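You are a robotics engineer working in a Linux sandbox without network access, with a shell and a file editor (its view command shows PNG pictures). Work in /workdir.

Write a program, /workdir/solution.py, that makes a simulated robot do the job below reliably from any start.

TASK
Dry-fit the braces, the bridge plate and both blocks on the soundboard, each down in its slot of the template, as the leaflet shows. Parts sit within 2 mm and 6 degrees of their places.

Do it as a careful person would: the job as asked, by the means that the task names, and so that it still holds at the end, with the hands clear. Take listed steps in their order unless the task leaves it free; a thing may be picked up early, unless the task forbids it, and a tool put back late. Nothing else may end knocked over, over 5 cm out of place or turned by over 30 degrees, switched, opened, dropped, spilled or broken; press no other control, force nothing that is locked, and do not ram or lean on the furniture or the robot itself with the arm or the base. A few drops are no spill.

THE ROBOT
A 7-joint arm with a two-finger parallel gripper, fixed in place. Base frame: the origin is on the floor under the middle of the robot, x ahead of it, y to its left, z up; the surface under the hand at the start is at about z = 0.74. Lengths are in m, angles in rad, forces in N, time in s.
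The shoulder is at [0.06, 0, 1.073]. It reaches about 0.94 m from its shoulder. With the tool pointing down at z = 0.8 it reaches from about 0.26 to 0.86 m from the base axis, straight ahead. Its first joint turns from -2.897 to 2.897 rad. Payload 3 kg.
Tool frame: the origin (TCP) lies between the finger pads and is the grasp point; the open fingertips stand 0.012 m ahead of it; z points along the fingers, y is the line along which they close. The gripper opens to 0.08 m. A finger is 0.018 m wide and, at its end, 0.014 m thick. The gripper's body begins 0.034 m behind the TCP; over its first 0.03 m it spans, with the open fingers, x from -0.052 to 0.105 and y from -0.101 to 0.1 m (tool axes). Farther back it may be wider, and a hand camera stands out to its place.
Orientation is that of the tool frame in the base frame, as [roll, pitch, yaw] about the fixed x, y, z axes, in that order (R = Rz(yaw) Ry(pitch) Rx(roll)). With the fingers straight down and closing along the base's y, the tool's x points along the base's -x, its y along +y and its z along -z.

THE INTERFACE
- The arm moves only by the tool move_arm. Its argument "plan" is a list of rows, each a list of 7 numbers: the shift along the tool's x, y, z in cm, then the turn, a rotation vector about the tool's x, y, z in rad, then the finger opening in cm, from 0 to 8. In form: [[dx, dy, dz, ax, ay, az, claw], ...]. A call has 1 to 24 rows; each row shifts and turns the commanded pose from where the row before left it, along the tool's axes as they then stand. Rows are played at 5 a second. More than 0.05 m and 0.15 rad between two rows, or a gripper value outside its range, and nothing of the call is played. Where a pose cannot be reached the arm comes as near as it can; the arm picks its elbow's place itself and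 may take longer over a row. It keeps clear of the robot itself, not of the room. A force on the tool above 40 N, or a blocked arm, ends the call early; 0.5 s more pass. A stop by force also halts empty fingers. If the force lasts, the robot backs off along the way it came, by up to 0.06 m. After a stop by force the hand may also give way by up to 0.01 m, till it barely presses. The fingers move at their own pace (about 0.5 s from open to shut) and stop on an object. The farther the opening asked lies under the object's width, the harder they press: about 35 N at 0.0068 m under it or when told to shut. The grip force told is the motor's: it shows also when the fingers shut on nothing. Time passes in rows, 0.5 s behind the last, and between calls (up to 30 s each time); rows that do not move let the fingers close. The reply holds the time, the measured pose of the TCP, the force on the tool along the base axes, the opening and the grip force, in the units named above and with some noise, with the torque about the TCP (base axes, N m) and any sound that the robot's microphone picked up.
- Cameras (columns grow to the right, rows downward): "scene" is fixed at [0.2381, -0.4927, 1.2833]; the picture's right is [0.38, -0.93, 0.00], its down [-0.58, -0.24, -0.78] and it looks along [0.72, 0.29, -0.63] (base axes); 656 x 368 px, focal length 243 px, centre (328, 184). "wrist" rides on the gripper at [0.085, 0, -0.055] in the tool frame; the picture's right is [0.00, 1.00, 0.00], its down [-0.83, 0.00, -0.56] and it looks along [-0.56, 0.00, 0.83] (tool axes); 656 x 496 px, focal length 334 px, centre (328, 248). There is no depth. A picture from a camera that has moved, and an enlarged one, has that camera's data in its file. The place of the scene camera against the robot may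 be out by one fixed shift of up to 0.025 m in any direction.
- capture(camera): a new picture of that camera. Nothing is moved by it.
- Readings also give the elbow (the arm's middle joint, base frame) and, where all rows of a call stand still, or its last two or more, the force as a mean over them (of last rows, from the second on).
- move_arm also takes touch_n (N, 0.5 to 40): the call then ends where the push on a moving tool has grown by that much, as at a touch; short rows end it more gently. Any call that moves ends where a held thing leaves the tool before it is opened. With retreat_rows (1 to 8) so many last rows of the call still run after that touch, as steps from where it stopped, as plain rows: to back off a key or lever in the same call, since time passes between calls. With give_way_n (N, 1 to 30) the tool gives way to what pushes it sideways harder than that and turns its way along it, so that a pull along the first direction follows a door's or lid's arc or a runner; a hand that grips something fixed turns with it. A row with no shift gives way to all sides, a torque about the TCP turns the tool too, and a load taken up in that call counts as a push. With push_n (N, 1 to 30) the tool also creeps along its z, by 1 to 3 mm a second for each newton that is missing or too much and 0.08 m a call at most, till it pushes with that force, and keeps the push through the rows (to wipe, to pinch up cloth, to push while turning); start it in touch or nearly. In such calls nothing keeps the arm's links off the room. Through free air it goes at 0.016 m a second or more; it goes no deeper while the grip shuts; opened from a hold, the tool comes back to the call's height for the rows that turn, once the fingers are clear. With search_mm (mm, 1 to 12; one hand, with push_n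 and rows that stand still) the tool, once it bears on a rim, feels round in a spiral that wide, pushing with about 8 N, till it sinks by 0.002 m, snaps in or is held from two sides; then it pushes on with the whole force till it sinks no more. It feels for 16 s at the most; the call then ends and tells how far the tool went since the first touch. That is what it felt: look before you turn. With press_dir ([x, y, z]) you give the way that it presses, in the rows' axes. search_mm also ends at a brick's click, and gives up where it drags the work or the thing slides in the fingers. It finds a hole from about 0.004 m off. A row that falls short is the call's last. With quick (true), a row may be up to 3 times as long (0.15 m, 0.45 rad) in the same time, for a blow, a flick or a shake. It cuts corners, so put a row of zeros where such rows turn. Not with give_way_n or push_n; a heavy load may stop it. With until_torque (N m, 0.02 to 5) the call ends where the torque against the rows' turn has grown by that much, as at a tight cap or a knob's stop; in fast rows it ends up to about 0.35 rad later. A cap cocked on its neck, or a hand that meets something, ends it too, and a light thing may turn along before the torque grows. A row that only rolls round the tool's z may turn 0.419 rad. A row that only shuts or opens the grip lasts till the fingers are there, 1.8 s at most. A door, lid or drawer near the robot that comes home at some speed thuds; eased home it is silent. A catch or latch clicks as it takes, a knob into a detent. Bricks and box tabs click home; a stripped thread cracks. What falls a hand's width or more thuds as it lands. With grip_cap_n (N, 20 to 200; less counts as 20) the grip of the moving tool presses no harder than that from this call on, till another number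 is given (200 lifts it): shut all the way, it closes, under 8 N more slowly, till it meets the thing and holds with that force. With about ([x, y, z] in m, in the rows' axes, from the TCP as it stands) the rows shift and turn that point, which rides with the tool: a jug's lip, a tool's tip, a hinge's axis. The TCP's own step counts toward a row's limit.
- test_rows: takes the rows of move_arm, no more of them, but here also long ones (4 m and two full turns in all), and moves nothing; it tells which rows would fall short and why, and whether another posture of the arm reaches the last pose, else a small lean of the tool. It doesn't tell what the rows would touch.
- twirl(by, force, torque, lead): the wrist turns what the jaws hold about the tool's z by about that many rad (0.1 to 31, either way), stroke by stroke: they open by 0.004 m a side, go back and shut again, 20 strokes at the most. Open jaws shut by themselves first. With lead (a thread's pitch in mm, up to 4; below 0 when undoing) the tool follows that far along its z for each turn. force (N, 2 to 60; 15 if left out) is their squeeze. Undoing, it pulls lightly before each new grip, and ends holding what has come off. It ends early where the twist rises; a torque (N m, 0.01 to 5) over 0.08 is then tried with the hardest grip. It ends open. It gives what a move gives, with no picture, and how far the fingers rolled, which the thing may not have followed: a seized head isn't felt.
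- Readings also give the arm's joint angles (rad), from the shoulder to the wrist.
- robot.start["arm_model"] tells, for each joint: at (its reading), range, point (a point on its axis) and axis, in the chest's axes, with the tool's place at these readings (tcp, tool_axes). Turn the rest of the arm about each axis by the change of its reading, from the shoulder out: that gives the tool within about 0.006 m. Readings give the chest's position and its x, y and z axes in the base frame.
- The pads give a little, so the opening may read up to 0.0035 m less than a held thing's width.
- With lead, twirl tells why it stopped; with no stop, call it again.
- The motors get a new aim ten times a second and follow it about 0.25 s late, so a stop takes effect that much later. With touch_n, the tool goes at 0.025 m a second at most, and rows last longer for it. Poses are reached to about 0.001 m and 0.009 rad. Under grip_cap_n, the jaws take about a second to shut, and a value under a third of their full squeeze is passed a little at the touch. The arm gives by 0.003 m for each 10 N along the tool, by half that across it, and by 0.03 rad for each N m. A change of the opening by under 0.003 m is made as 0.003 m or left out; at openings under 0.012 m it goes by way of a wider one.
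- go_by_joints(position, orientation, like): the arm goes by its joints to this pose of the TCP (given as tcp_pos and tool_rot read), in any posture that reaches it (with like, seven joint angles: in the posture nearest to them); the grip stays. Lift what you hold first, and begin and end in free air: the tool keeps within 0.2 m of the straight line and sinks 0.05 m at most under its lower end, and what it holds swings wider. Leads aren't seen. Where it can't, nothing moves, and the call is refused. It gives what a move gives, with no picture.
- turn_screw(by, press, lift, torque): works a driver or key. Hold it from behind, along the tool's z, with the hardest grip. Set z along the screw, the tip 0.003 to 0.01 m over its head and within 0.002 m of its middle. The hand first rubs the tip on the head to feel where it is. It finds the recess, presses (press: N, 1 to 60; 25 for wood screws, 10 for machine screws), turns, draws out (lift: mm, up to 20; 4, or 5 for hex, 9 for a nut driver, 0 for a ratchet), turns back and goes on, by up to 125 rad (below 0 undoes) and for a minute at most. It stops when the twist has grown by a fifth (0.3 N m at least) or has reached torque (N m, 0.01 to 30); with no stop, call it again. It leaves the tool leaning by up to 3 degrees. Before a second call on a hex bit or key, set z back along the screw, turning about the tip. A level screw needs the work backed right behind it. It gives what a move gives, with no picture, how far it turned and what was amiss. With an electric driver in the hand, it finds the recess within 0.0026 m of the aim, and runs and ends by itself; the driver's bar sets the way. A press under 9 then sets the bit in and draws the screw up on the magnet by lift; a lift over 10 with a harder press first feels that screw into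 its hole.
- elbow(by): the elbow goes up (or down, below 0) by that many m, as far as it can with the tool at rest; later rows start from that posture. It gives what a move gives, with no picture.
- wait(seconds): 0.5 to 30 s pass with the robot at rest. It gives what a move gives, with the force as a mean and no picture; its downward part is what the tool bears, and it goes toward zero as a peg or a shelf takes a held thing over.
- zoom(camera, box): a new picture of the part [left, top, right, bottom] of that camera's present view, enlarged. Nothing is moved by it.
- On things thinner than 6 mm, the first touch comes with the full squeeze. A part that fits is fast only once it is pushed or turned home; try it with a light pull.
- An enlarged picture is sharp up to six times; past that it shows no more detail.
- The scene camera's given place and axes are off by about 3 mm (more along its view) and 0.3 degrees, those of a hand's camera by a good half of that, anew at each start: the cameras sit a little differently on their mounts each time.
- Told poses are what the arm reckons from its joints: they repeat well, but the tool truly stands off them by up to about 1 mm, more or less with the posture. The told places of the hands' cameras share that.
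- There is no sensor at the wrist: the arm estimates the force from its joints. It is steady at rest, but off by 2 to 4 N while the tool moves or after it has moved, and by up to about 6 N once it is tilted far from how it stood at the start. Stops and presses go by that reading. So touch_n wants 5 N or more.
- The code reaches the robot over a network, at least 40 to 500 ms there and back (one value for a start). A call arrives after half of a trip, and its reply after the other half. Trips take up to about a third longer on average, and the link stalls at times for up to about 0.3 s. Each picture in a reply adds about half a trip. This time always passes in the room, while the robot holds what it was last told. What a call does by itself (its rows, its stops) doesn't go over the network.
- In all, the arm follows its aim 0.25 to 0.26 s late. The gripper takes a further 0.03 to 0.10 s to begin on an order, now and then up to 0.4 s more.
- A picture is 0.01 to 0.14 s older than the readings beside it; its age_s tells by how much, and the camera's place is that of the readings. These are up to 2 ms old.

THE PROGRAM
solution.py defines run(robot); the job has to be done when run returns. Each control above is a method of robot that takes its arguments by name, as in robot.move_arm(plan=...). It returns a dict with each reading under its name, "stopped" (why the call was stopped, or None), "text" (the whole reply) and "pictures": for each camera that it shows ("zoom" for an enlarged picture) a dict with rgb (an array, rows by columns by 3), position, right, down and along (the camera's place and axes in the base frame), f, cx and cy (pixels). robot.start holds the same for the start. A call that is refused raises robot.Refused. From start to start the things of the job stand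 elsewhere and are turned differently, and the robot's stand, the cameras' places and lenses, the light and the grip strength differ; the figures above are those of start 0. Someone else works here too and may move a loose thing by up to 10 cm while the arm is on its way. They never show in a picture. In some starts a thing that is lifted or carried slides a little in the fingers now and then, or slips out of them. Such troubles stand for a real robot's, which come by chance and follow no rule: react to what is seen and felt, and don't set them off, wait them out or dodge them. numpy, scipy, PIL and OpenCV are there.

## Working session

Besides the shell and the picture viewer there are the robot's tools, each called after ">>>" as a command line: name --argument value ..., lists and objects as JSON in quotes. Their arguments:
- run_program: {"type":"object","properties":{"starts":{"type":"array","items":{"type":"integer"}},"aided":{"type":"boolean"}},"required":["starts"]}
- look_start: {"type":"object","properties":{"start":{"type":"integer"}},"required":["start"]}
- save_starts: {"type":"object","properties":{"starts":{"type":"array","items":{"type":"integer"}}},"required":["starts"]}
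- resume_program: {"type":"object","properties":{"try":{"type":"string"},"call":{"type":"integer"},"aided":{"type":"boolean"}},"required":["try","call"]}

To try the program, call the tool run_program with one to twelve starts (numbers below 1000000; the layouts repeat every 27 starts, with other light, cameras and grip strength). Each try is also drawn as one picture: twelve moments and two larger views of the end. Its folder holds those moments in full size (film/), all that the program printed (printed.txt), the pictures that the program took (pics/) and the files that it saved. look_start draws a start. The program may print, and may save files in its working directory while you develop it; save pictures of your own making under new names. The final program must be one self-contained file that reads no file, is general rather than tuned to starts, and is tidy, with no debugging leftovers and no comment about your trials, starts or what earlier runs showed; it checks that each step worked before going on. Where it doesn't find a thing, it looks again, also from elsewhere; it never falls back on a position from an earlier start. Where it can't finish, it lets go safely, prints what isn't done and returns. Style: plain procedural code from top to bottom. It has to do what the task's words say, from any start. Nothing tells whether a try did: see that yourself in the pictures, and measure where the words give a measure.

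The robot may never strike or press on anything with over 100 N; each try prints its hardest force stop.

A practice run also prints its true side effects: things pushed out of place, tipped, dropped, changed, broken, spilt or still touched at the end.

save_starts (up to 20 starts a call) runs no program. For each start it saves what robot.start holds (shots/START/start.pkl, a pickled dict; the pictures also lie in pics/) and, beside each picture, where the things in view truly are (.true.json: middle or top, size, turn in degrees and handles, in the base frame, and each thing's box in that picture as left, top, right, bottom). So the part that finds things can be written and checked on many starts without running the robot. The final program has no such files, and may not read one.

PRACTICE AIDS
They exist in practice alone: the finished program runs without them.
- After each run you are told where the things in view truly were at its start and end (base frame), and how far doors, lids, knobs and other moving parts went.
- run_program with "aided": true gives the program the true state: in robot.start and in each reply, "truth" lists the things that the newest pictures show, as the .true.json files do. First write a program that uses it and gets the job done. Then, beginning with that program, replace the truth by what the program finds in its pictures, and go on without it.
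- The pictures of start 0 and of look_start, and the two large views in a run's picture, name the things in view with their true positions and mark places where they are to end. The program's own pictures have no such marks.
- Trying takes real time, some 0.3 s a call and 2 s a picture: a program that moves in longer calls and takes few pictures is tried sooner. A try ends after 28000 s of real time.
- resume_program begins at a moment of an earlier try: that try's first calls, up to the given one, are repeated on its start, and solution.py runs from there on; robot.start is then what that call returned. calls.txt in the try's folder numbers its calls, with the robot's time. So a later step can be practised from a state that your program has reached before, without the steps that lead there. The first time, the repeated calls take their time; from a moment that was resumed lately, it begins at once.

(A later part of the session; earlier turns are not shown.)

```bash
cd /workdir; cat src/i_job.py src/e_move.py
```

```text
# ---------------------------------------------------------------- the job

def candidates(job, kind):
    """The loose parts that are, or may be, of a kind."""
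    return [p for p in job.parts if p.slot is None and p.kind in (kind, family(kind))]


def missing(job):
    """The kinds of which fewer parts are known than the template takes."""
    found, wanted = [family(p.kind) for p in job.parts], [family(slot[0]) for slot in SLOTS]
    return [kind for kind in dict.fromkeys(wanted) if found.count(kind) < wanted.count(kind)]


def survey_view(job, view):
    x, y, distance, yaw, tilt = view
    point = apply(job.board, (x * MM, y * MM, -BOARD))
    return look_at(job, point, distance * MM, heading(job.board) + yaw * DEG, tilt * DEG)


def survey(job, kinds):
    """Look over the bench, from one place after another, till every part of these kinds is known."""
    for view in SURVEY:
        if set(kinds) & set(missing(job)):
            update_parts(job, survey_view(job, view))


def read_notch(job, part):
    """Look at a cross brace from the side to tell which of the two it is and where its notch lies."""
    for tilt, turn in ((35, 0), (48, 0), (40, np.pi)):
        pic = side_view(job, part, tilt, turn)
        update_parts(job, pic)
        for other in candidates(job, "cross brace"):
            sight = apply(inverse(other.pose), pic.camera[:3, 3])
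            found = notch_side(pic, other) if other.seen is pic and abs(sight[1]) > 0.4 * sight[2] else None
            if found:
                other.kind, other.pose = found[0], other.pose @ frame(turn=(0, 0, np.pi * (found[1] < 0)))
        if part.kind != "cross brace" or part not in job.parts:
            return


def first_grasp(job, options, serves):
    """The best of these grasps or, if parts are in its way, the first grasp that clears them away."""
    tried, waiting = [], [o.part for o in serves]
    for option in sorted(options, key=lambda o: o.cost + 14 * len(o.blockers)):
        if not option.blockers:
            option.serves = serves
            return option
        if len(serves) < 2 and option.blockers not in tried and not any(p.slot or p in waiting for p in option.blockers):
            tried.append(option.blockers)
            clearing = [first_grasp(job, pick_options(job, p), serves + [option]) for p in option.blockers]
            if all(clearing):
                return min(clearing, key=lambda o: o.cost)
    return None


def find_stray(job, kind, spot):
    """Look for a part that may lie anywhere and any way round: first about a spot, then all over."""
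    close, best = max(0.17, SIZES[kind][0] * MM), (None, 0.3)
    for view in [None] + BOARD_VIEWS[:1] + SURVEY:
        pic = survey_view(job, view) if view else look_at(job, spot, 0.28, np.arctan2(spot[1], spot[0]), 0)
        known = list(job.parts)
        update_parts(job, pic)
        # What seems to be the part is looked at again, from straight above.
        job.parts = [p for p in job.parts if p in known or p.kind != kind]
        for middle, *_ in stray_patches(job, pic, kind, spot)[:3]:
            found = fit_stray(job, look_at(job, middle, close, np.arctan2(middle[1], middle[0]), 0), kind, middle)
            best = max(best, found, key=lambda f: f[1])
            if best[1] > 0.6:
                return best[0]
        if view and best[0]:
            break
    return best[0]


def recover(job, kind, spot, slot):
    """Find a part that isn't where it should be, and see to it that it stands on the bench again or in the slot."""
    for attempt in range(8):
        part = find_stray(job, kind, spot) if job.time < TIME_LIMIT else None
        if part is None:
            debug("not found")
            return
        debug("found", part.kind, inverse(job.board) @ part.pose, part.stray)
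        job.parts.append(part)
        if (not part.stray and LYING not in part.kind) or settle(job, part, slot):
            return
        if LYING in part.kind and "block" in part.kind:
            part.kind, part.pose = kind, part.pose @ lying_frame(part.kind)
        if part.stray or LYING not in part.kind or not roll_up(job, part):
            option = first_grasp(job, pick_options(job, part), []) if attempt % 3 < 2 else None
            if option is None:
                drag_clear(job, part)
            else:
                job.claw = float(option.opening)
                if not (travel(job, raised(option.stance, HOVER)) and pick(job, option) and park(job)):
                    job.failed.append(option.stance)
                    give_up_hold(job)
        spot = part.pose[:3, 3]
        job.parts.remove(part)


def next_move(job, slot, parts, facing=None):
    """The grasp to make next: one that takes a part to the slot, or else one that makes this possible."""
    options = [option for part in parts for option in pick_options(job, part)]
    plan_fitting(job, options, slot)
    for option in options:
        option.cost += 5 * (facing is not None and abs(option.stance[3] - facing) > 1)
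    return first_grasp(job, options, [])


def approach(job, slot, option):
    """Go above the part that is to be gripped, check it by sight and settle the grasp. None if it isn't there."""
    for _ in range(4):
        part, above = option.part, raised(option.stance, HOVER)
        job.claw = float(option.opening)
        if not travel(job, above):
            return option, False
        pic = snap(job)
        update_parts(job, pic)
        if part.seen is not pic:
            debug("not confirmed")
            return option, False
        better = next_move(job, slot, [part] if part.kind == slot[0] else candidates(job, slot[0]), above[3])
        if better is None:
            return option, False
        option, change = better, raised(better.stance, HOVER) - above
        if option.part is part and np.linalg.norm(change[3:]) < 0.45:
            return option, np.linalg.norm(change[:3]) < 15 * MM or travel(job, above + change)
        debug("replanned")
    return option, False


def loose_parts(job, slot):
    """The loose parts that belong in a slot; they are looked for if none is known."""
    kind = slot[0]
    if not candidates(job, kind):
        survey(job, [family(kind)])
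    if not candidates(job, kind):
        recover(job, family(kind), job.board[:3, 3], slot)
    for part in candidates(job, kind):
        if part.kind == "cross brace" and part in job.parts:
            read_notch(job, part)
    return [p for p in candidates(job, kind) if p.kind == kind]


def look_again(job, part, slot):
    """Forget where a part was taken to be, and find it anew."""
    job.parts = [p for p in job.parts if p is not part]
    if family(part.kind) in missing(job):
        recover(job, family(part.kind), part.pose[:3, 3], slot)


def attempt_slot(job, slot):
    """Make one move toward filling a slot: fit its part, or clear the way for that."""
    parts = loose_parts(job, slot)
    option = next_move(job, slot, parts)
    if option is None:
        debug("no plan")
        for part in parts[:1]:
            drag_clear(job, part)
            look_again(job, part, slot)
        if not parts:
            job.parts = [p for p in job.parts if p.slot or family(p.kind) != family(slot[0])]
        return
    debug("plan", option.part.kind, option.hold, option.cost, option.goal is not None)
    straighten_arm(job)
    option, ready = approach(job, slot, option)
    part = option.part
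    if ready and pick(job, option) and (park(job) if option.goal is None else insert(job, option)):
        if option.goal is None:
            return
        if sits_in_slot(job, side_view(job, part), part):
            part.slot = slot
            return
    elif ready:
        debug("TROUBLE", job.opening / MM)
        give_up_hold(job)
    job.failed.append(option.stance)
    look_again(job, part, slot)


def filled(job, slot):
    return any(p.slot is slot for p in job.parts)


def fill(job, slot):
    """Put the right part into a slot. Tells whether it sits there."""
    debug("slot", slot)
    for _ in range(ATTEMPTS):
        if filled(job, slot) or job.time > TIME_LIMIT:
            break
        try:
            attempt_slot(job, slot)
        except (job.robot.Refused, ValueError, cv2.error) as error:
            print(f"A move with the {slot[0]} was broken off: {error}")
            take_stand(job)
            give_up_hold(job)
    return filled(job, slot)


def inspect(job):
    """Look over the whole template, and closely at each part in doubt. Tells whether all sit in their slots."""
    debug("slot", ("end",))
    pics, all_sit = [survey_view(job, view) for view in BOARD_VIEWS], True
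    for part in [p for p in job.parts if p.slot]:
        sits = [sits_in_slot(job, pic, part) for pic in pics]
        for tilt, turn in ((40, 0), (20, np.pi)):
            if not any(sits):
                sits.append(sits_in_slot(job, side_view(job, part, tilt, turn), part))
        if False in sits and not any(sits):
            slot, part.slot, all_sit = part.slot, None, False
            look_again(job, part, slot)
    return all_sit


def run(robot):
    job = new_job(robot)
    if not (find_board(job) and calibrate(job)):
        move(job, [raised(job.stance, 50 * MM)])
        print("Nothing is fitted: the template was not found.")
        return
    survey(job, missing(job))
    for _ in range(3):
        if not all(fill(job, slot) for slot in SLOTS) or inspect(job):
            break
    travel(job, HOME)
    left = [slot[0] for slot in SLOTS if not filled(job, slot)]
    print("Not fitted: " + ", ".join(left) if left else "All parts sit in their slots.")


# ---------------------------------------------------------------- room for the hand

def box(pose, span):
    """A box as its middle's pose and its half sizes."""
    span = np.array(span) * MM
    return pose @ frame(span.mean(1)), (span[:, 1] - span[:, 0]) / 2


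def part_box(kind, pose):
    length, width, height = SIZES[kind]
    return box(pose, [(-length / 2, length / 2), (-width / 2, width / 2), (0, height)])


def hand_boxes(opening):
    half = opening / MM / 2
    fingers = [[(-x, x), sorted((side * (half + inner), side * (half + outer))), heights]
               for x, inner, outer, heights in FINGER_SPANS for side in (-1, 1)]
    return [box(np.eye(4), span) for span in fingers + HAND_SPANS]


def fixed_boxes(job):
    leaflet = job.board @ frame((LEAFLET_FOOT, 0, -BOARD), (0, LEAFLET_LEAN, 0))
    bench = [(-900, 500), (-1200, 700), (-90, -BOARD / MM)]
    boxes = [box(job.board, span) for span in [bench, BOARD_SPAN] + FURNITURE] + [box(leaflet, LEAFLET_SPAN)]
    return boxes if job.riser is None else boxes + [box(job.riser, RISER_SPAN)]


def obstacles(job, but):
    """The boxes of the bench, the other fixed things, and all parts but one."""
    return fixed_boxes(job) + [part_box(p.kind, p.pose) for p in job.parts if p is not but]


def gaps(tools, riders, boxes):
    """The gap between each of some boxes and those that ride on the tool, for each tool pose."""
    mine = (np.array(tools)[:, None] @ np.array([b[0] for b in riders]))[:, :, None]
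    relative = inverse(np.array([b[0] for b in boxes])) @ mine
    turn, shift = relative[..., :3, :3], relative[..., :3, 3]
    own, other = np.array([b[1] for b in riders])[:, None], np.array([b[1] for b in boxes])
    base, columns = np.eye(3), np.moveaxis(turn, -1, 0)
    widest = np.full(shift.shape[:-1], -np.inf)
    for axis in [*base, *columns, *(np.cross(b, c) for b in base for c in columns)]:
        axis = np.broadcast_to(axis, shift.shape)
        norm = np.linalg.norm(axis, axis=-1)
        room = (abs((axis * shift).sum(-1)) - (abs(axis) * other).sum(-1)
                - (abs(np.einsum("...i,...ij->...j", axis, turn)) * own).sum(-1))
        widest = np.maximum(widest, np.where(norm > 0.05, room / np.maximum(norm, 0.05), -np.inf))
    return widest.min(1)


def reach_left(job, stance):
    """How much farther the arm could stretch there; -1 if its wrist or its last joint can't take that stance."""
    x, y, z = apply(inverse(tool_pose(stance)), job.shoulder)
    aside, back = np.hypot(x, y) - WRIST_ASIDE, -z - WRIST_BACK
    span = np.hypot(aside, back)
    if not 0.25 < span < ARM_REACH:
        return -1
    bend = np.arctan2(aside, back) - np.arccos((FOREARM ** 2 + span ** 2 - UPPER_ARM ** 2) / (2 * FOREARM * span))
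    facing = stance[3] - np.arctan2(stance[1], stance[0] - job.shoulder[0])
    twist = facing + wrap(np.arctan2(y, x) - facing)
    return ARM_REACH - span if bend > LEAST_BEND and TWIST_RANGE[0] < twist < TWIST_RANGE[1] else -1


def in_reach(job, stance):
    return reach_left(job, stance) > 0


# ---------------------------------------------------------------- moving

def note(job, reply):
    job.tool = frame(reply["tcp_pos"], Rotation.from_euler("xyz", reply["tool_rot"]).as_rotvec())
    job.opening, job.joints, job.time = reply["opening"], reply["joint angles"], reply["t"]


def take_stand(job):
    """Count further moves from where the hand is now."""
    job.aim, job.stance = job.tool, stance_of(job.tool)


def between(start, waypoints, step, turn_step):
    """Stances along straight lines through the waypoints."""
    stances = []
    for goal in waypoints:
        count = max(1, np.linalg.norm(goal[:3] - start[:3]) / step, np.linalg.norm(goal[3:] - start[3:]) / turn_step)
        stances.extend(np.linspace(start, goal, int(np.ceil(count - 1e-6)) + 1)[1:])
        start = goal
    return stances


def lag(job, pose):
    """The shift and the turn by which the hand misses a pose; None if it hasn't got there at all."""
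    miss = inverse(pose) @ job.tool
    shift, turn = miss[:3, 3], Rotation.from_matrix(miss[:3, :3]).as_rotvec()
    return np.array([shift, turn]) if np.linalg.norm(shift) < 6 * MM and np.linalg.norm(turn) < 0.05 else None


def move(job, waypoints, step=35 * MM, **options):
    """Move through the waypoints. Tells whether the hand got to the end without a stop."""
    stances = between(job.stance, waypoints, step, 0.13)
    for first in range(0, len(stances), 24):
        poses = [job.aim] + [tool_pose(s) for s in stances[first:first + 24]]
        shifts = [inverse(a) @ b for a, b in zip(poses, poses[1:])]
        rows = [[*map(float, s[:3, 3] * 100), *map(float, Rotation.from_matrix(s[:3, :3]).as_rotvec()), job.claw * 100]
                for s in shifts]
        reply = job.robot.move_arm(plan=rows, **options)
        note(job, reply)
        if not reply["stopped"] and lag(job, poses[-1]) is None:
            note(job, job.robot.wait(seconds=1))
        if reply["stopped"] or lag(job, poses[-1]) is None:
            take_stand(job)
            return False
        # The rows are relative, so the aim is kept from drifting away from the readings.
        job.aim, job.stance = poses[-1] @ frame(*0.2 * lag(job, poses[-1])), stances[first:first + 24][-1]
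    return True


def raised(stance, by):
    return stance + (0, 0, by, 0, 0)


def set_claw(job, opening):
    job.claw = float(opening)
    return move(job, [job.stance])


def highest(job, stance, level):
    """The stance raised as near to a level as the arm reaches."""
    lifted = (raised(stance, by) for by in np.linspace(level - stance[2], 0, 10))
    return next((s for s in lifted if in_reach(job, s)), stance)


def clearance(job, stances):
    """How near the hand and what it holds come to anything in these stances."""
    riders = hand_boxes(max(job.opening, job.claw))
    if job.held:
        riders.append(part_box(job.held.kind, job.grip))
    return gaps([tool_pose(s) for s in stances], riders, obstacles(job, job.held)).min()


def find_way(job, goal):
    """Waypoints up, across and down to a stance, as low as is clear for the hand and what it holds, or None.

    Where the straight way won't do, the hand makes its turn nearer to the robot.
    """
    best, most_room = None, min(0, clearance(job, [raised(job.stance, 0.1)]) - 2 * MM)
    for rise, (radius, leaning) in product((0, 15, 30, 50, 80, 120, 170), [(None, 1), *product((0.68, 0.58), (0, 1))]):
        level = max(job.stance[2], goal[2]) + rise * MM
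        way = [highest(job, end, level) for end in (job.stance, goal)]
        if radius:
            middle = (job.stance + goal)[:2]
            way[1:1] = [np.r_[middle * radius / np.linalg.norm(middle), level, end[3], leaning * end[4]] for end in way]
        stances = between(way[0], way[1:], 20 * MM, 0.1)
        if all(in_reach(job, s) for s in stances[2:]) and (room := clearance(job, stances)) > most_room + MM:
            best, most_room = way + [goal], room
        if most_room > 10 * MM:
            break
    return best


def travel(job, goal):
    way = find_way(job, goal)
    return way is not None and move(job, way)


def straighten_arm(job):
    """The elbow wanders sideways from move to move: bring it back up before a joint comes to its end."""
    if abs(job.joints[2]) < 0.8 and abs(job.joints[4]) < 1.6 and job.joints[5] > 0.1:
        return
    if not travel(job, HOME):
        move(job, [raised(job.stance, HOME[2] - job.stance[2]), HOME])
    if np.linalg.norm(job.tool[:3, 3] - HOME[:3]) < 0.07:
        try:
            note(job, job.robot.go_by_joints(position=HOME[:3].tolist(), orientation=[np.pi, 0, np.pi], like=HOME_POSTURE))
        except job.robot.Refused:
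            return
        take_stand(job)


def view_stance(point, distance, yaw, tilt):
    """The stance from which the camera looks at a point, along a heading and tilted up from straight down."""
    stance = np.r_[0, 0, 0, yaw, tilt - CAMERA_TILT]
    along = np.array([np.sin(tilt) * np.cos(yaw), np.sin(tilt) * np.sin(yaw), -np.cos(tilt)])
    stance[:3] = point - distance * along - apply(tool_pose(stance), CAMERA_AT)
    return stance_of(tool_pose(stance))


def look_at(job, point, distance, yaw, tilt):
    """A picture of a point, taken from as near to the wanted view as the arm reaches."""
    job.claw = 0.08
    straighten_arm(job)
    for turn, extra in product((0, 0.5, -0.5, 1, -1, 2, -2), (0, 0.2, 0.4, 0.6)):
        stance = view_stance(point, distance, yaw + turn, tilt + extra)
        way = in_reach(job, stance) and clearance(job, [stance]) > 12 * MM and find_way(job, stance)
        if way:
            move(job, way)
            break
    return snap(job)
```

```bash
cd /workdir; cat dev/x_debug.py dev/x_resume.py dev/x_exp.py dev/build.py dev/h.py; ls; ls runs 2>/dev/null | tail -30
```

```text
def debug(*items):
    out = []
    for it in items:
        if isinstance(it, np.ndarray) and it.shape == (4, 4):
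            out.append("[%s | %s]" % (" ".join("%.1f" % v for v in it[:3, 3] * 1000), " ".join("%.1f" % v for v in Rotation.from_matrix(it[:3, :3]).as_rotvec() / DEG)))
        elif isinstance(it, Part):
            near = sorted(_truth[0] or [], key=lambda t: np.linalg.norm(np.array(t["centre"])[:2] - it.pose[:2, 3]))[:1]
            out.append(it.kind[:6] + "".join(" T(%s %s z%.0f/%.0f t%s)" % (t["name"][:4], np.int32(np.round(apply(inverse(it.pose), t["centre"])[:2] * 1000)), t["foot_top_z"][0] * 1000 - 761, t["foot_top_z"][1] * 1000 - 761 - SIZES[it.kind][2], t.get("tilt")) for t in near if "foot_top_z" in t))
        elif isinstance(it, float):
            out.append("%.2f" % it)
        else:
            out.append(str(it))
    _out(" ".join(out))


import pickle, copy, time, traceback
_t0 = time.time()
_snap, _log, _calls, _file, _truth = snap, [], [0], [], [None]
def _out(text):
    if _file:
        _file[0].write(text + "\n"); _file[0].flush()
    else:
        print(text)
def snap(job):
    pic = _snap(job)
    _log.append(dict(call=_calls[0], told=pic.told, tool=job.tool, opening=job.opening, mount=job.mount, white=job.white, board=job.board, riser=job.riser, grip=job.grip, truth=_truth[0],
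                     aim=job.aim, stance=job.stance, claw=job.claw,
                     parts=[{**{k: v for k, v in vars(p).items() if k != "seen"}, "held": p is job.held} for p in job.parts]))
    pickle.dump(_log, open("log.pkl", "wb"))
    _out("  pic %d" % (len(_log) - 1))
    return pic


class _Proxy:
    def __init__(self, robot):
        self._robot = robot
    def __getattr__(self, name):
        what = getattr(self._robot, name)
        if name in ("start", "Refused"):
            return what
        def call(**kw):
            if _calls[0] > 900 or time.time() - _t0 > 3000:
                raise RuntimeError("dev limit")
            r = what(**kw)
            _calls[0] += 1
            if name != "capture":
                extra = {k: v for k, v in kw.items() if k != "plan"}
                _out("    #%d t=%.1f %s %d %s -> %s op=%.1f g=%.0f F=%s q=%s e=%s %s %s" % (_calls[0], r["t"], name[:4], len(kw.get("plan", [])), extra or "", np.round(np.array(r["tcp_pos"]) * 1000, 1), r["opening"] * 1000, r["grip_force"], np.round(r["force"], 0), np.round(r["joint angles"], 1), np.int32(np.array(r["elbow"]) * 100), "STOP " + r["stopped"][:75] if r["stopped"] else "",
                     " ".join("SOUND " + l for l in r["text"].splitlines() if "sound" in l.lower() or "heard" in l.lower())))
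                if r["stopped"] and "as much as was asked" not in r["stopped"]:
                    _out("STOP<%s>" % r["stopped"][15:60])
            else:
                _truth[0] = r.get("truth")
            return r
        return call

_run = run
def run(robot):
    _file.append(open("log.txt", "w"))
    t = time.process_time()
    try:
        _run(_Proxy(robot))
    except Exception:
        _out("CRASH " + traceback.format_exc())
        print("CRASH")
    _out("cpu %.0f s" % (time.process_time() - t))

def restore(robot, run, i):
    L = pickle.load(open(f"/workdir/runs/{run}/log.pkl", "rb"))[i]
    _file.append(open("log.txt", "w"))
    job = SimpleNamespace(**L)
    job.robot = _Proxy(robot)
    job.parts = [Part(**{k: v for k, v in p.items() if k != "held"}) for p in L["parts"]]
    for p in job.parts: p.slot = p.slot and SLOTS[SLOTS.index(p.slot)]
    job.held = next((p for p, q in zip(job.parts, L["parts"]) if q["held"]), None)
    job.shoulder = np.array([0.06, 0, 1.073])
    job.joints = robot.start["joint angles"]; job.time = 0; job.failed = []; job.waiting = []; job.width = job.opening + 0.001 if job.held else 0
    return job

def run(robot):
    job = restore(robot, "047_start23", 6); note(job, robot.start); take_stand(job); job.claw = 0.038
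    base = job.stance.copy()
    for cap in (None, 200, 60, 60):
      for dz in (0, -0.5, -1):
        move(job, [raised(base, 3 * MM)]); move(job, [raised(base, dz * MM)], MM)
        z = job.tool[2, 3]
        job.claw = 0
        r = robot.move_arm(plan=[[0] * 7], **({"grip_cap_n": cap} if cap else {}))
        note(job, r)
        print(cap, dz, "%.1f" % (z * 1000), "op %.1f" % (r["opening"] * 1000), r["grip_force"], r["force"], r["t"], r["stopped"])
        if r["stopped"]: take_stand(job)
        set_claw(job, 0.038)
    move(job, [raised(base, 50 * MM)])
import glob,sys
src=''.join(open(f).read() for f in sorted(glob.glob('/workdir/src/[a-y]_*.py')))
open('/workdir/dev/sol.py','w').write(src+open('/workdir/dev/x_debug.py').read())
if len(sys.argv)>1:
    extra=''.join(open(f).read() for f in sys.argv[1:] if f!='-')
    open('/workdir/solution.py','w').write(src+extra)
print(len(src.splitlines()),'lines')
from sol import *
import pickle,time,json,glob
from PIL import Image
np.set_printoptions(precision=1,suppress=True,linewidth=200)
def truth(s):
    T=[]
    for f in glob.glob(f'/workdir/shots/{s%27}/pics/*.true.json')+glob.glob(f'/workdir/runs/01[12]_start{s%27}/pics/*.true.json'):
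        for t in json.load(open(f))['things']:
            m=np.array(t['centre'])
            if not any(np.linalg.norm(m-u[1])<0.005 for u in T): T.append((t['name'],m,t['yaw']))
    return T
def draw(pic,parts,k=1):
    im=cv2.resize(np.clip(pic.rgb,0,255).astype(np.uint8),None,fx=k,fy=k,interpolation=cv2.INTER_CUBIC)
    for p in parts:
        uv=project(pic,body(p))*k-0.5; h=cv2.convexHull(np.int32(np.clip(uv,-3000,3000)*8))
        cv2.polylines(im,[h],True,(0,255,255),1,cv2.LINE_AA,3)
        cv2.putText(im,p.kind[:6],tuple(np.int32(np.clip(uv.mean(0),-99,3000)+(8,-8))),0,0.35,(255,0,255),1)
    return im
def mont(ims,cols,f='/workdir/pics/m.png'):
    ims=list(ims)
    while len(ims)%cols: ims.append(ims[0]*0)
    Image.fromarray(np.vstack([np.hstack(ims[i:i+cols]) for i in range(0,len(ims),cols)])).save(f)
def replay(run,i):
    run=glob.glob(f'/workdir/runs/{run}')[0]
    L=pickle.load(open(run+'/log.pkl','rb'))[i]
    for f in sorted(glob.glob(run+'/pics/*_wrist.json'))[1:][i:]:
        shot=json.load(open(f))
        if np.linalg.norm(np.array(shot['position'])-L['told'][:3,3])<1.5e-4: break
    shot['rgb']=np.array(Image.open(f.replace('.json','.png')).convert('RGB'))
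    job=SimpleNamespace(**L); job.parts=[Part(**{k:v for k,v in p.items() if k!='held'}) for p in L['parts']]
    job.held=next((p for p,q in zip(job.parts,L['parts']) if q['held']),None); job.shoulder=np.array([0.06,0,1.073]); job.failed=[]; job.waiting=[]
    return job,develop(job,shot)
dev
pics
runs
shots
solution.py
src
src_v1
src_v2
src_v3
src_v4
start0
047_start24
047_start25
047_start26
047_start4
047_start7
047_start8
047_start9
048_start24
049_start24
050_start23
051_start27
051_start28
051_start30
051_start31
051_start32
051_start33
051_start37
051_start38
051_start39
051_start40
051_start41
051_start51
052_start42
052_start43
052_start44
052_start47
052_start48
052_start49
052_start58
052_start78
```

```bash
cd /workdir; cat src/c_pic.py src/d_board.py src/f_cal.py
```

```text
# ---------------------------------------------------------------- pictures

def develop(job, shot):
    """A wrist picture with its corrected camera, its colours and the pixels that the fingers leave free."""
    told = frame(shot["position"])
    left, _, right = np.linalg.svd(np.column_stack([shot["right"], shot["down"], shot["along"]]))
    told[:3, :3] = left @ right
    rgb = shot["rgb"].astype(np.float32) * job.white
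    light = cv2.GaussianBlur(rgb.sum(2), (0, 0), 0.8) + 20
    pic = SimpleNamespace(told=told, camera=told @ job.mount, f=shot["f"], centre=np.array([shot["cx"], shot["cy"]]),
                          rgb=rgb, light=light, chroma=(rgb[..., 0] - rgb[..., 2]) / light, tool=job.tool)
    half = job.opening / MM / 2
    fingers = [apply(job.tool, np.array([(x, side * (half + y), z) for x, y, z in piece]) * MM)
               for side in (-1, 1) for piece in FINGER_SHAPE]
    pic.free = ~cover(pic, fingers, 3)
    return pic


def snap(job):
    return develop(job, job.robot.capture(camera="wrist")["pictures"]["wrist"])


def project(pic, points):
    local = apply(inverse(pic.camera), points)
    return local[..., :2] / np.maximum(local[..., 2:], 5 * MM) * pic.f + pic.centre


def cast(pic, points, height):
    """Where the camera's rays through these points meet a level plane."""
    eye = pic.camera[:3, 3]
    rays = points - eye
    return eye + rays * (height - eye[2]) / np.minimum(rays[..., 2:], -MM)


def sample(image, pixels):
    """The image's values at these pixel places; 0 outside of it."""
    at = np.clip(pixels, -9, 9999).astype(np.float32).reshape(len(pixels), -1, 2) - 0.5
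    values = cv2.remap(image.astype(np.float32, copy=False), at, None, cv2.INTER_LINEAR)
    return values.reshape(pixels.shape[:-1] + image.shape[2:])


def paint(mask, outlines, grow=0):
    """Fill the convex hull of each set of pixel places, grown by some pixels."""
    for outline in outlines:
        hull = cv2.convexHull(np.round((np.clip(outline, -3000, 3000) - 0.5) * 8).astype(np.int32))
        cv2.fillConvexPoly(mask, hull, 1, shift=3)
        if grow:
            cv2.polylines(mask, [hull], True, 1, 2 * grow, shift=3)
    return mask


def cover(pic, bodies, grow=0):
    """The pixels that convex bodies hide."""
    return paint(np.zeros(pic.chroma.shape, np.uint8), [project(pic, b) for b in bodies], grow) > 0


def from_above(pic, image, corner, cells, cell):
    """The image as it lies on a level plane: columns along x and rows along y from a corner."""
    x, y = np.meshgrid(np.arange(cells[0]) + 0.5, np.arange(cells[1]) + 0.5)
    return sample(image, project(pic, corner + cell * np.dstack([x, y, 0 * x])))


def search_across(pic, image, points, directions, reach, order):
    """Look across model lines for the strongest fall (order 1) or dark line (order 2) of an image.

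    Gives the search directions, the offsets in pixels, and the values before, at and behind each find.
    """
    pixels = project(pic, points)
    tangent = project(pic, points + MM * directions) - pixels
    normals = tangent[:, ::-1] * (1, -1) / (np.linalg.norm(tangent, axis=1, keepdims=True) + 1e-9)
    span = np.clip(reach * pic.f / np.linalg.norm(points - pic.camera[:3, 3], axis=1), 2, 60)[:, None]
    steps = np.arange(-span.max() - 5, span.max() + 5, 0.25)
    profile = sample(image, pixels[:, None] + steps[:, None] * normals[:, None])
    response = gaussian_filter1d(profile, 4.5, axis=1, order=order) * (-1) ** order
    best = np.argmax(np.where(abs(steps) <= span, response * (1 - 0.4 * (steps / span) ** 2), -np.inf), 1)
    rows = np.arange(len(best))
    low, peak, high = (response[rows, best + k] for k in (-1, 0, 1))
    between = np.clip((low - high) / (2 * np.minimum(low - 2 * peak + high, -1e-9)), -1, 1)
    return normals, steps[best] + 0.25 * between, [profile[rows, best + k] for k in (-12, 0, 12)]


def fit_pose(pic, pose, spread, reaches, measure):
    """Move a pose till a model's lines lie on what measure(pose, reach) finds in the picture.

    spread tells how far it may be off in each of its own six freedoms. Gives the pose and the
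    remaining miss, in pixels, of each model point in view (infinite where nothing was found).
    """
    change, miss = np.zeros(6), np.zeros(0)
    for reach in reaches:
        now = pose @ frame(change[:3], change[3:])
        points, normals, offsets, found = measure(now, reach)
        if found.sum() < 4:
            return now, np.full(len(points), np.inf)
        pixels = project(pic, apply(now, points))
        slopes = np.column_stack([((project(pic, apply(now @ frame(e[:3], e[3:]), points)) - pixels) * normals).sum(1)
                                  for e in np.eye(6) * 1e-5]) / 1e-5
        step = np.zeros(6)
        for scale in np.geomspace(max(2, reach * 1500), max(0.5, reach * 300), 5):
            weights = found / (1 + ((offsets - slopes @ step) / scale) ** 2)
            step = np.linalg.solve(slopes.T * weights @ slopes + np.diag(np.power(spread, -2.0)),
                                   slopes.T * weights @ offsets - change / np.square(spread))
        change += step
        miss = np.where(found, abs(offsets - slopes @ step), np.inf)
    return pose @ frame(change[:3], change[3:]), miss


# ---------------------------------------------------------------- finding the template

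def match_soundboard(pic, around, radius, turns, cell):
    """Find the pale guitar outline near a point. Gives the board's pose and how well it matches."""
    count = int(2 * (radius + 0.26) / cell)
    corner = around - (count * cell / 2, count * cell / 2, 0)
    seen = from_above(pic, pic.free, corner, (count, count), cell) > 0.99
    light = np.log(from_above(pic, pic.rgb[..., 1], corner, (count, count), cell) + 10)
    light = (light - light[seen].mean()) * seen if seen.any() else 0 * light
    seen, size = seen.astype(np.float32), int(0.52 / cell)
    outline = np.array([(x, y, 0) for x, y in BODY] + [(-x, y, 0) for x, y in BODY[::-1]]) * MM
    best = (-1, None)
    for turn in turns:
        turned = frame((size / 2 * cell, size / 2 * cell, 0), (0, 0, turn))
        body = np.zeros((size, size), np.float32)
        cv2.fillPoly(body, [np.int32((apply(turned, outline)[:, :2] / cell - 0.5) * 8)], 1, shift=3)
        rim = cv2.dilate(body, np.ones((int(0.02 / cell) | 1,) * 2))
        hole = np.int32((apply(turned, np.r_[SOUNDHOLE[:2], 0] * MM)[:2] / cell - 0.5) * 8)
        cv2.circle(body, tuple(map(int, hole)), int(SOUNDHOLE[2] * MM / cell * 8), 0, -1, shift=3)
        n, n_body, total, total_body, squares = (
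            cv2.matchTemplate(image, kernel, cv2.TM_CCORR)
            for image, kernel in ((seen, rim), (seen, body), (light, rim), (light, body), (light ** 2, rim)))
        n = np.maximum(n, 1)
        variances = (squares - total ** 2 / n) * (n_body - n_body ** 2 / n)
        score = (total_body - total * n_body / n) / np.sqrt(np.maximum(variances, 1)) * (n > 0.45 * rim.sum())
        _, value, _, at = cv2.minMaxLoc(score)
        if value > best[0]:
            best = (value, frame(corner + cell * np.array([*at, 0])) @ turned)
    return best[::-1]


def fit_template(pic, board, hidden, spread, reaches):
    """Fit the template's dark lines. Gives the board's pose and how many line points agree with it."""
    light = np.log(pic.rgb[..., 0] + 10)
    pixels = project(pic, apply(board, LINE_POINTS))
    view = sample(pic.free & ~hidden, pixels[:, None] + [(-6, -6), (6, 6), (0, 0)]).min(1) > 0.99
    points, directions = LINE_POINTS[view], LINE_DIRECTIONS[view]
    if len(points) < 20:
        return board, 0

    def measure(pose, reach):
        normals, offsets, (before, line, behind) = search_across(
            pic, light, apply(pose, points), directions @ pose[:3, :3].T, reach, 2)
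        return points, normals, offsets, np.minimum(before, behind) - line > 0.04

    pose, miss = fit_pose(pic, board, spread, reaches, measure)
    return pose, int((miss < 0.7).sum())


# ---------------------------------------------------------------- getting ready

def find_board(job):
    """Find the template: in the first picture, or else from high above other places."""
    pic = develop(job, job.robot.start["pictures"]["wrist"])
    for y in (0, -0.25, 0.25, None):
        board, score = match_soundboard(pic, np.array([0.6, 0, 0.74 + BOARD]), 0.35, np.arange(60) * 6 * DEG, 6 * MM)
        board, score = match_soundboard(pic, board[:3, 3], 0.02, heading(board) + np.arange(-5, 6) * DEG, 2 * MM)
        board, count = fit_template(pic, board, ~pic.free, [5 * MM] * 3 + [0.005, 0.005, 0.02], [3 * MM, 2 * MM, MM, MM])
        if score > 0.6 and count > 300:
            job.board = frame(board[:3, 3], (0, 0, heading(board)))
            return True
        if y is not None:
            move(job, [view_stance(np.array([0.6, y, 0.74]), 0.4, 0, 0.4)])
            pic = snap(job)
    return False


def calibrate(job):
    """Feel the template's height, then find the camera's mounting error and the light's colour."""
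    spot = np.r_[apply(job.board, (0, 35 * MM, TEMPLATE + TIP)), heading(job.board), 0]
    straighten_arm(job)
    job.claw = 0
    if not (travel(job, raised(spot, 30 * MM)) and move(job, [raised(spot, 10 * MM)], 5 * MM, touch_n=6)):
        return False
    if move(job, [raised(spot, -12 * MM)], MM, touch_n=5):
        return False
    note(job, job.robot.wait(seconds=0.5))
    job.board[2, 3] = job.tool[2, 3] - TIP - TEMPLATE
    move(job, [raised(job.stance, 40 * MM)])

    views, bench = [], []
    around = np.array([(x, y, -BOARD) for x in np.arange(-0.35, 0.15, 0.01) for y in np.arange(-0.5, 0.5, 0.01)
                       if x < -0.19 or abs(y) > 0.28])
    for yaw in (90, 0, -90):
        pic = look_at(job, job.board[:3, 3], 0.2, heading(job.board) + yaw * DEG, CAMERA_TILT)
        board, count = fit_template(pic, job.board, ~pic.free, [5 * MM] * 3 + [0.01] * 3, [4 * MM, 3 * MM, 2 * MM, MM, MM])
        if count > 300:
            views.append((pic.told, inverse(pic.camera) @ board))
        pixels = project(pic, apply(job.board, around))
        bench.extend(sample(pic.rgb, pixels)[sample(pic.free, pixels) > 0.99])
    if len(views) < 2:
        return False
    marks = np.array([(x, y, 0) for x in (-0.06, 0.06) for y in (-0.06, 0.06)])

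    def misfit(x):
        places = apply(job.board @ frame((*x[6:8], 0), (0, 0, x[8])), marks)
        errors = [apply(told @ frame(x[:3], x[3:6]) @ seen, marks) - places for told, seen in views]
        return np.r_[np.ravel(errors) / (0.5 * MM), x[:3] / (3 * MM), x[3:6] / 0.004]

    x = least_squares(misfit, np.zeros(9)).x
    job.mount, job.board = frame(x[:3], x[3:6]), job.board @ frame((*x[6:8], 0), (0, 0, x[8]))
    job.white = np.float32(1 / np.median(bench / (np.mean(bench, 1, keepdims=True) + 1e-3), 0))
    return True


def new_job(robot):
    job = SimpleNamespace(robot=robot, mount=np.eye(4), white=np.ones(3, np.float32), parts=[], held=None, grip=None,
                          board=None, riser=None, claw=0.08, width=0, waiting=[], failed=[])
    note(job, robot.start)
    take_stand(job)
    job.shoulder = np.add(robot.start["chest position"], robot.start["arm_model"]["point"][1])
    return job
```

```bash
cd /workdir; cat src/d_parts.py
```

```text
# ---------------------------------------------------------------- finding the parts

@dataclass(eq=False)
class Part:
    kind: str
    pose: np.ndarray
    slot: tuple = None      # the slot that it sits in
    seen: object = None     # the last picture that showed it
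    stray: bool = False     # whether it rests on anything else than the flat bench


def body(part):
    return apply(part.pose, corners(part.kind))


def outline_points(pic, kind, pose):
    """Points along a part's outline in the picture and the outline's directions, in the part's frame."""
    shape = corners(kind)
    pixels = project(pic, apply(pose, shape))
    hull = cv2.convexHull(pixels.astype(np.float32), returnPoints=False).ravel()
    points, directions = [], []
    for a, b in zip(hull, np.roll(hull, -1)):
        edge = shape[b] - shape[a]
        count = int(min(np.linalg.norm(pixels[b] - pixels[a]) / 2.5, np.linalg.norm(edge) / MM, 40) + 0.7)
        points += [shape[a] + (k + 0.5) / count * edge for k in range(count)]
        directions += [edge / np.linalg.norm(edge)] * count
    return np.reshape(points, (-1, 3)), np.reshape(directions, (-1, 3))


def wood_edges(pic, points, directions, reach):
    """Where the wood ends across these outline points: the normals, the offsets, and whether it ends there at all."""
    normals, offsets, (inside, _, outside) = search_across(pic, pic.chroma, points, directions, reach, 1)
    # Colour bleeds into shadows, so the edge is set where the wood's share of the light is half.
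    at = project(pic, points)[:, None] + (offsets[:, None] + np.arange(-3, 3.1, 0.5))[..., None] * normals[:, None]
    wood = (sample(pic.chroma, at) - outside[:, None]) * sample(pic.light, at)
    offsets += np.clip(wood / np.maximum(wood[:, :1], 1), 0, 1).sum(1) / 2 - 3.25
    return normals, offsets, (inside - outside > 0.04) & (inside > 0.08)


def fit_part(pic, kind, pose, hidden, spread, reaches, lowest=-1):
    """Fit a part's outline, from a lowest height up, to the edges of the wood's colour.

    Gives the pose, the share of the outline that is in view, and the share of that which agrees.
    """
    clear = cv2.erode((pic.free & ~hidden).astype(np.float32), np.ones((3, 3)), borderValue=0)
    share = [0.0]

    def measure(now, reach):
        points, directions = outline_points(pic, kind, now)
        view = points[:, 2] > lowest
        if view.any():
            view &= sample(clear, project(pic, apply(now, points))) > 0.99
        if not view.any():
            return points[view], None, None, view[view]
        share[0] = view.mean()
        return points[view], *wood_edges(pic, apply(now, points[view]), directions[view] @ now[:3, :3].T, reach)

    pose, miss = fit_pose(pic, pose, spread, reaches, measure)
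    allowed = 1.2 + 0.4 * MM * pic.f / np.linalg.norm(pose[:3, 3] - pic.camera[:3, 3])
    return pose, share[0], (miss < allowed).mean() if len(miss) else 0.0


def wood_patches(job, pic, hidden, red, level, strength, join):
    """The patches of red or of pale wood as they lie on a level, seen from above.

    Gives the patches as masks of a grid, the grid's cells that are in view and its corner.
    """
    r, g, b = cv2.split(cv2.GaussianBlur(pic.rgb, (0, 0), 1))
    hue = (r - g) / np.maximum(r - b, 1)
    low, high = (0.56, 0.88) if red else (0.2, 0.56)
    rows, columns = np.indices(hidden.shape)
    rays = np.dstack([columns - pic.centre[0], rows - pic.centre[1], 0 * rows + pic.f]) @ pic.camera[:3, :3].T
    steep = rays[..., 2] < -0.5 * np.linalg.norm(rays, axis=2)
    corner, cells = apply(job.board, (0, 0, level)) - (0.38, 0.55, 0), (int(0.72 / CELL), int(1.15 / CELL))
    seen = from_above(pic, pic.free & steep & ~hidden, corner, cells, CELL) > 0.99
    wood = seen & (from_above(pic, (pic.chroma > strength) & (hue > low) & (hue < high), corner, cells, CELL) > 0.5)
    count, labels = cv2.connectedComponents(cv2.dilate(np.uint8(wood), np.ones((join, join))))
    large = np.flatnonzero(np.bincount(labels[wood], minlength=count) > 80)
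    return [wood & (labels == label) for label in large], seen, corner


def patch_middle(patch, corner):
    return corner + CELL * np.r_[np.argwhere(patch).mean(0)[::-1], 0]


def best_matches(pic, patch, seen, corner, kinds, plate_lift, least_length):
    """The kinds and poses whose outlines cover most of a patch of wood and least else, seen from above."""
    cells = np.argwhere(patch)[:, ::-1]
    low, high = np.maximum(cells.min(0) - 25, 0), cells.max(0) + 26
    window = np.s_[low[1]:high[1], low[0]:high[0]]
    worth = np.where(patch[window], 1, -1.0 * seen[window]).astype(np.float32)
    middle = patch_middle(patch, corner)
    best = {}
    for kind in kinds:
        length, shape, plate = SIZES[kind][0] * MM, corners(kind), kind == "bridge plate"
        foot = corner[2] + plate_lift * plate
        waist = foot + SIZES[kind][2] * MM / 2
        for yaw in np.arange(0, 2 * np.pi if plate or LYING in kind else np.pi, 5 * MM / length):
            if np.ptp(cells @ [np.cos(yaw), np.sin(yaw)]) * CELL < least_length * length:
                continue
            pose = frame((*cast(pic, middle, waist)[:2], foot), (0, 0, yaw))
            outline = cast(pic, apply(pose, shape), corner[2])[:, :2]
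            width, height = np.int32(np.ptp(outline, axis=0) / CELL) + 1
            if height > worth.shape[0] or width > worth.shape[1]:
                continue
            mask = paint(np.zeros((height, width), np.float32), [(outline - outline.min(0)) / CELL])
            _, score, _, at = cv2.minMaxLoc(cv2.matchTemplate(worth, mask, cv2.TM_CCORR))
            key = kind, LYING in kind and yaw >= np.pi
            if score > max(best.get(key, [0])[0], 0.3 * mask.sum()):
                shift = corner[:2] + (low + at) * CELL - outline.min(0)
                pose[:2, 3] = cast(pic, middle + (*shift, 0), waist)[:2]
                best[key] = (score, kind, pose)
    ranked = sorted(best.values(), key=lambda b: -b[0])
    return [b[1:] for b in ranked if b[0] > 0.75 * ranked[0][0]]


def end_signs(pic, kind, pose, hidden):
    """For both ends of a part: 1 if the wood ends there, -1 if it doesn't, 0 if that can't be seen."""
    length, _, height = np.array(SIZES[kind]) * MM
    side = 10 * MM * (kind == "bridge plate")
    spots = np.array([[(end * (length / 2 + past), side, min(height, 4 * MM)) for past in (-6 * MM, 6 * MM)]
                      for end in (-1, 1)])
    pixels = project(pic, apply(pose, spots))
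    seen = sample(pic.free & ~hidden, pixels).min(1) > 0.99
    inside, beyond = sample(pic.chroma, pixels).T
    beyond *= ~(sample(cover(pic, [apply(pose, corners(kind))], 2), pixels[:, 1]) > 0)
    return seen * np.where(inside > beyond + 0.04, 1, -1)


def explained(job, pic, *more):
    """The pixels of the known parts, of the leaflet, of the plate's rest and of some more bodies."""
    bodies = [body(p) for p in job.parts if p is not job.held] + [apply(job.board, span_corners(LEAFLET_PLACE))]
    if job.riser is not None:
        bodies.append(apply(job.riser, span_corners(RISER_SPAN)))
    return cover(pic, bodies + list(more), 2)


def find_new_parts(job, pic):
    """Explain the wood on the bench that no known part accounts for."""
    hidden = explained(job, pic, apply(job.board, span_corners(BOARD_SPAN)))
    for kinds in (RED_WOOD, PALE_WOOD):
        patches, seen, corner = wood_patches(job, pic, hidden, kinds is RED_WOOD, -BOARD, 0.09, 3)
        for patch in patches:
            for _ in range(4):
                lift = RISER * (job.riser is None)
                guesses = best_matches(pic, patch, seen, corner, kinds, lift, 0.75) if patch.sum() > 80 else []
                if not guesses:
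                    break
                fits = [(kind, *fit_part(pic, kind, pose, hidden, RESTING, [6 * MM, 4 * MM, 2 * MM, 2 * MM]))
                        for kind, pose in guesses]
                kind, pose, share, agree = max(fits, key=lambda f: f[3] + 0.1 * (f is fits[0]))
                outline = cover(pic, [apply(pose, corners(kind))], 2)
                patch &= from_above(pic, outline, corner, seen.shape[::-1], CELL) == 0
                whole = share > 0.8 if "block" in kind else end_signs(pic, kind, pose, hidden).min() > 0
                if whole and share > 0.6 and agree > 0.7:
                    job.parts.append(Part(kind, pose, seen=pic))
                    hidden |= outline


def over_board(job, point):
    low, high = np.array(BOARD_SPAN).T * MM
    return bool(np.all(abs(apply(inverse(job.board), point) - (low + high) / 2)[:2] < (high - low)[:2] / 2))


def stray_patches(job, pic, kind, near):
    """The unexplained patches of a part's colour, on the bench or on the template, the nearest first."""
    red, found = kind in RED_WOOD, []
    for level in (-BOARD, TEMPLATE):
        patches, seen, corner = wood_patches(job, pic, explained(job, pic), red, level, 0.2 if red else 0.14, 15)
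        found += [(patch_middle(p, corner), p, seen, corner) for p in patches
                  if over_board(job, patch_middle(p, corner)) == (level > 0)]
    return sorted(found, key=lambda f: np.linalg.norm(f[0][:2] - near[:2]))


def fit_stray(job, pic, kind, near):
    """The part of this kind next to a place, however it lies, and how well its outline agrees."""
    best = (None, 0)
    for middle, *patch in stray_patches(job, pic, kind, near)[:1]:
        plate, hidden = kind == "bridge plate", explained(job, pic)
        for lift in (0, RISER) if plate and job.riser is None else (0,):
            for guess, pose in best_matches(pic, *patch, [kind] if plate else [kind, kind + LYING], lift, 0.5):
                for spread, doubt in ((RESTING, 0), (FALLEN, 0.15)):
                    fit, share, agree = fit_part(pic, guess, pose, hidden, spread, [8 * MM, 4 * MM, 2 * MM, MM])
                    fit[2, 3] += max(0, pose[2, 3] - apply(fit, corners(guess))[:, 2].min())
                    debug("  stray", guess, lift, inverse(job.board) @ fit, share, agree)
                    if share > 0.4 and agree - doubt > best[1]:
                        clear = spread is RESTING and agree > 0.75 and not over_board(job, middle)
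                        best = (Part(guess, fit, seen=pic, stray=not clear), agree - doubt)
    return best


def update_parts(job, pic):
    """Check the loose parts that a picture shows well, forget those that are gone and add new ones."""
    for part in [p for p in job.parts if not (p.slot or p.stray)]:
        ray = part.pose[:3, 3] - pic.camera[:3, 3]
        if ray @ ray > -SEEN_WELL * ray[2] or apply(inverse(pic.camera), body(part))[:, 2].min() < 15 * MM:
            continue
        others = [body(p) for p in job.parts if p is not part]
        hidden = cover(pic, [apply(job.board, span_corners(BOARD_SPAN))] + others, 2)
        pose, share, agree = fit_part(pic, part.kind, part.pose, hidden, RESTING, [4 * MM, 2 * MM, 1.5 * MM])
        if share < 0.35:
            continue
        if agree < 0.55 or ("block" not in part.kind and end_signs(pic, part.kind, pose, hidden).min() < 0):
            job.parts.remove(part)
        elif agree > 0.7:
            part.pose, part.seen = pose, pic
    find_new_parts(job, pic)


def notch_side(pic, part):
    """A cross brace's kind and the end (1 or -1) that its notch lies toward, or None if that isn't clear."""
    _, width, height = np.array(SIZES[part.kind]) * MM
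    near = np.sign(apply(inverse(part.pose), pic.camera[:3, 3])[1]) * width / 2
    colour, left = pic.rgb[..., 0] - pic.rgb[..., 2], {}
    for kind, y, z in (("lower cross brace", -near, 0.72 * height), ("upper cross brace", near, 0.25 * height)):
        for end in (1, -1):
            spots = [(end * NOTCH_AT + x * MM, y, z) for x in (-1.5, 0, 1.5, -14, -10, 10, 14)]
            values = sample(colour, project(pic, apply(part.pose, spots)))
            left[kind, end] = values[:3].mean() / max(np.median(values[3:]), 1)
    first, second = sorted(left, key=left.get)[:2]
    return first if left[first] < 0.55 and left[second] > left[first] + 0.25 else None
```

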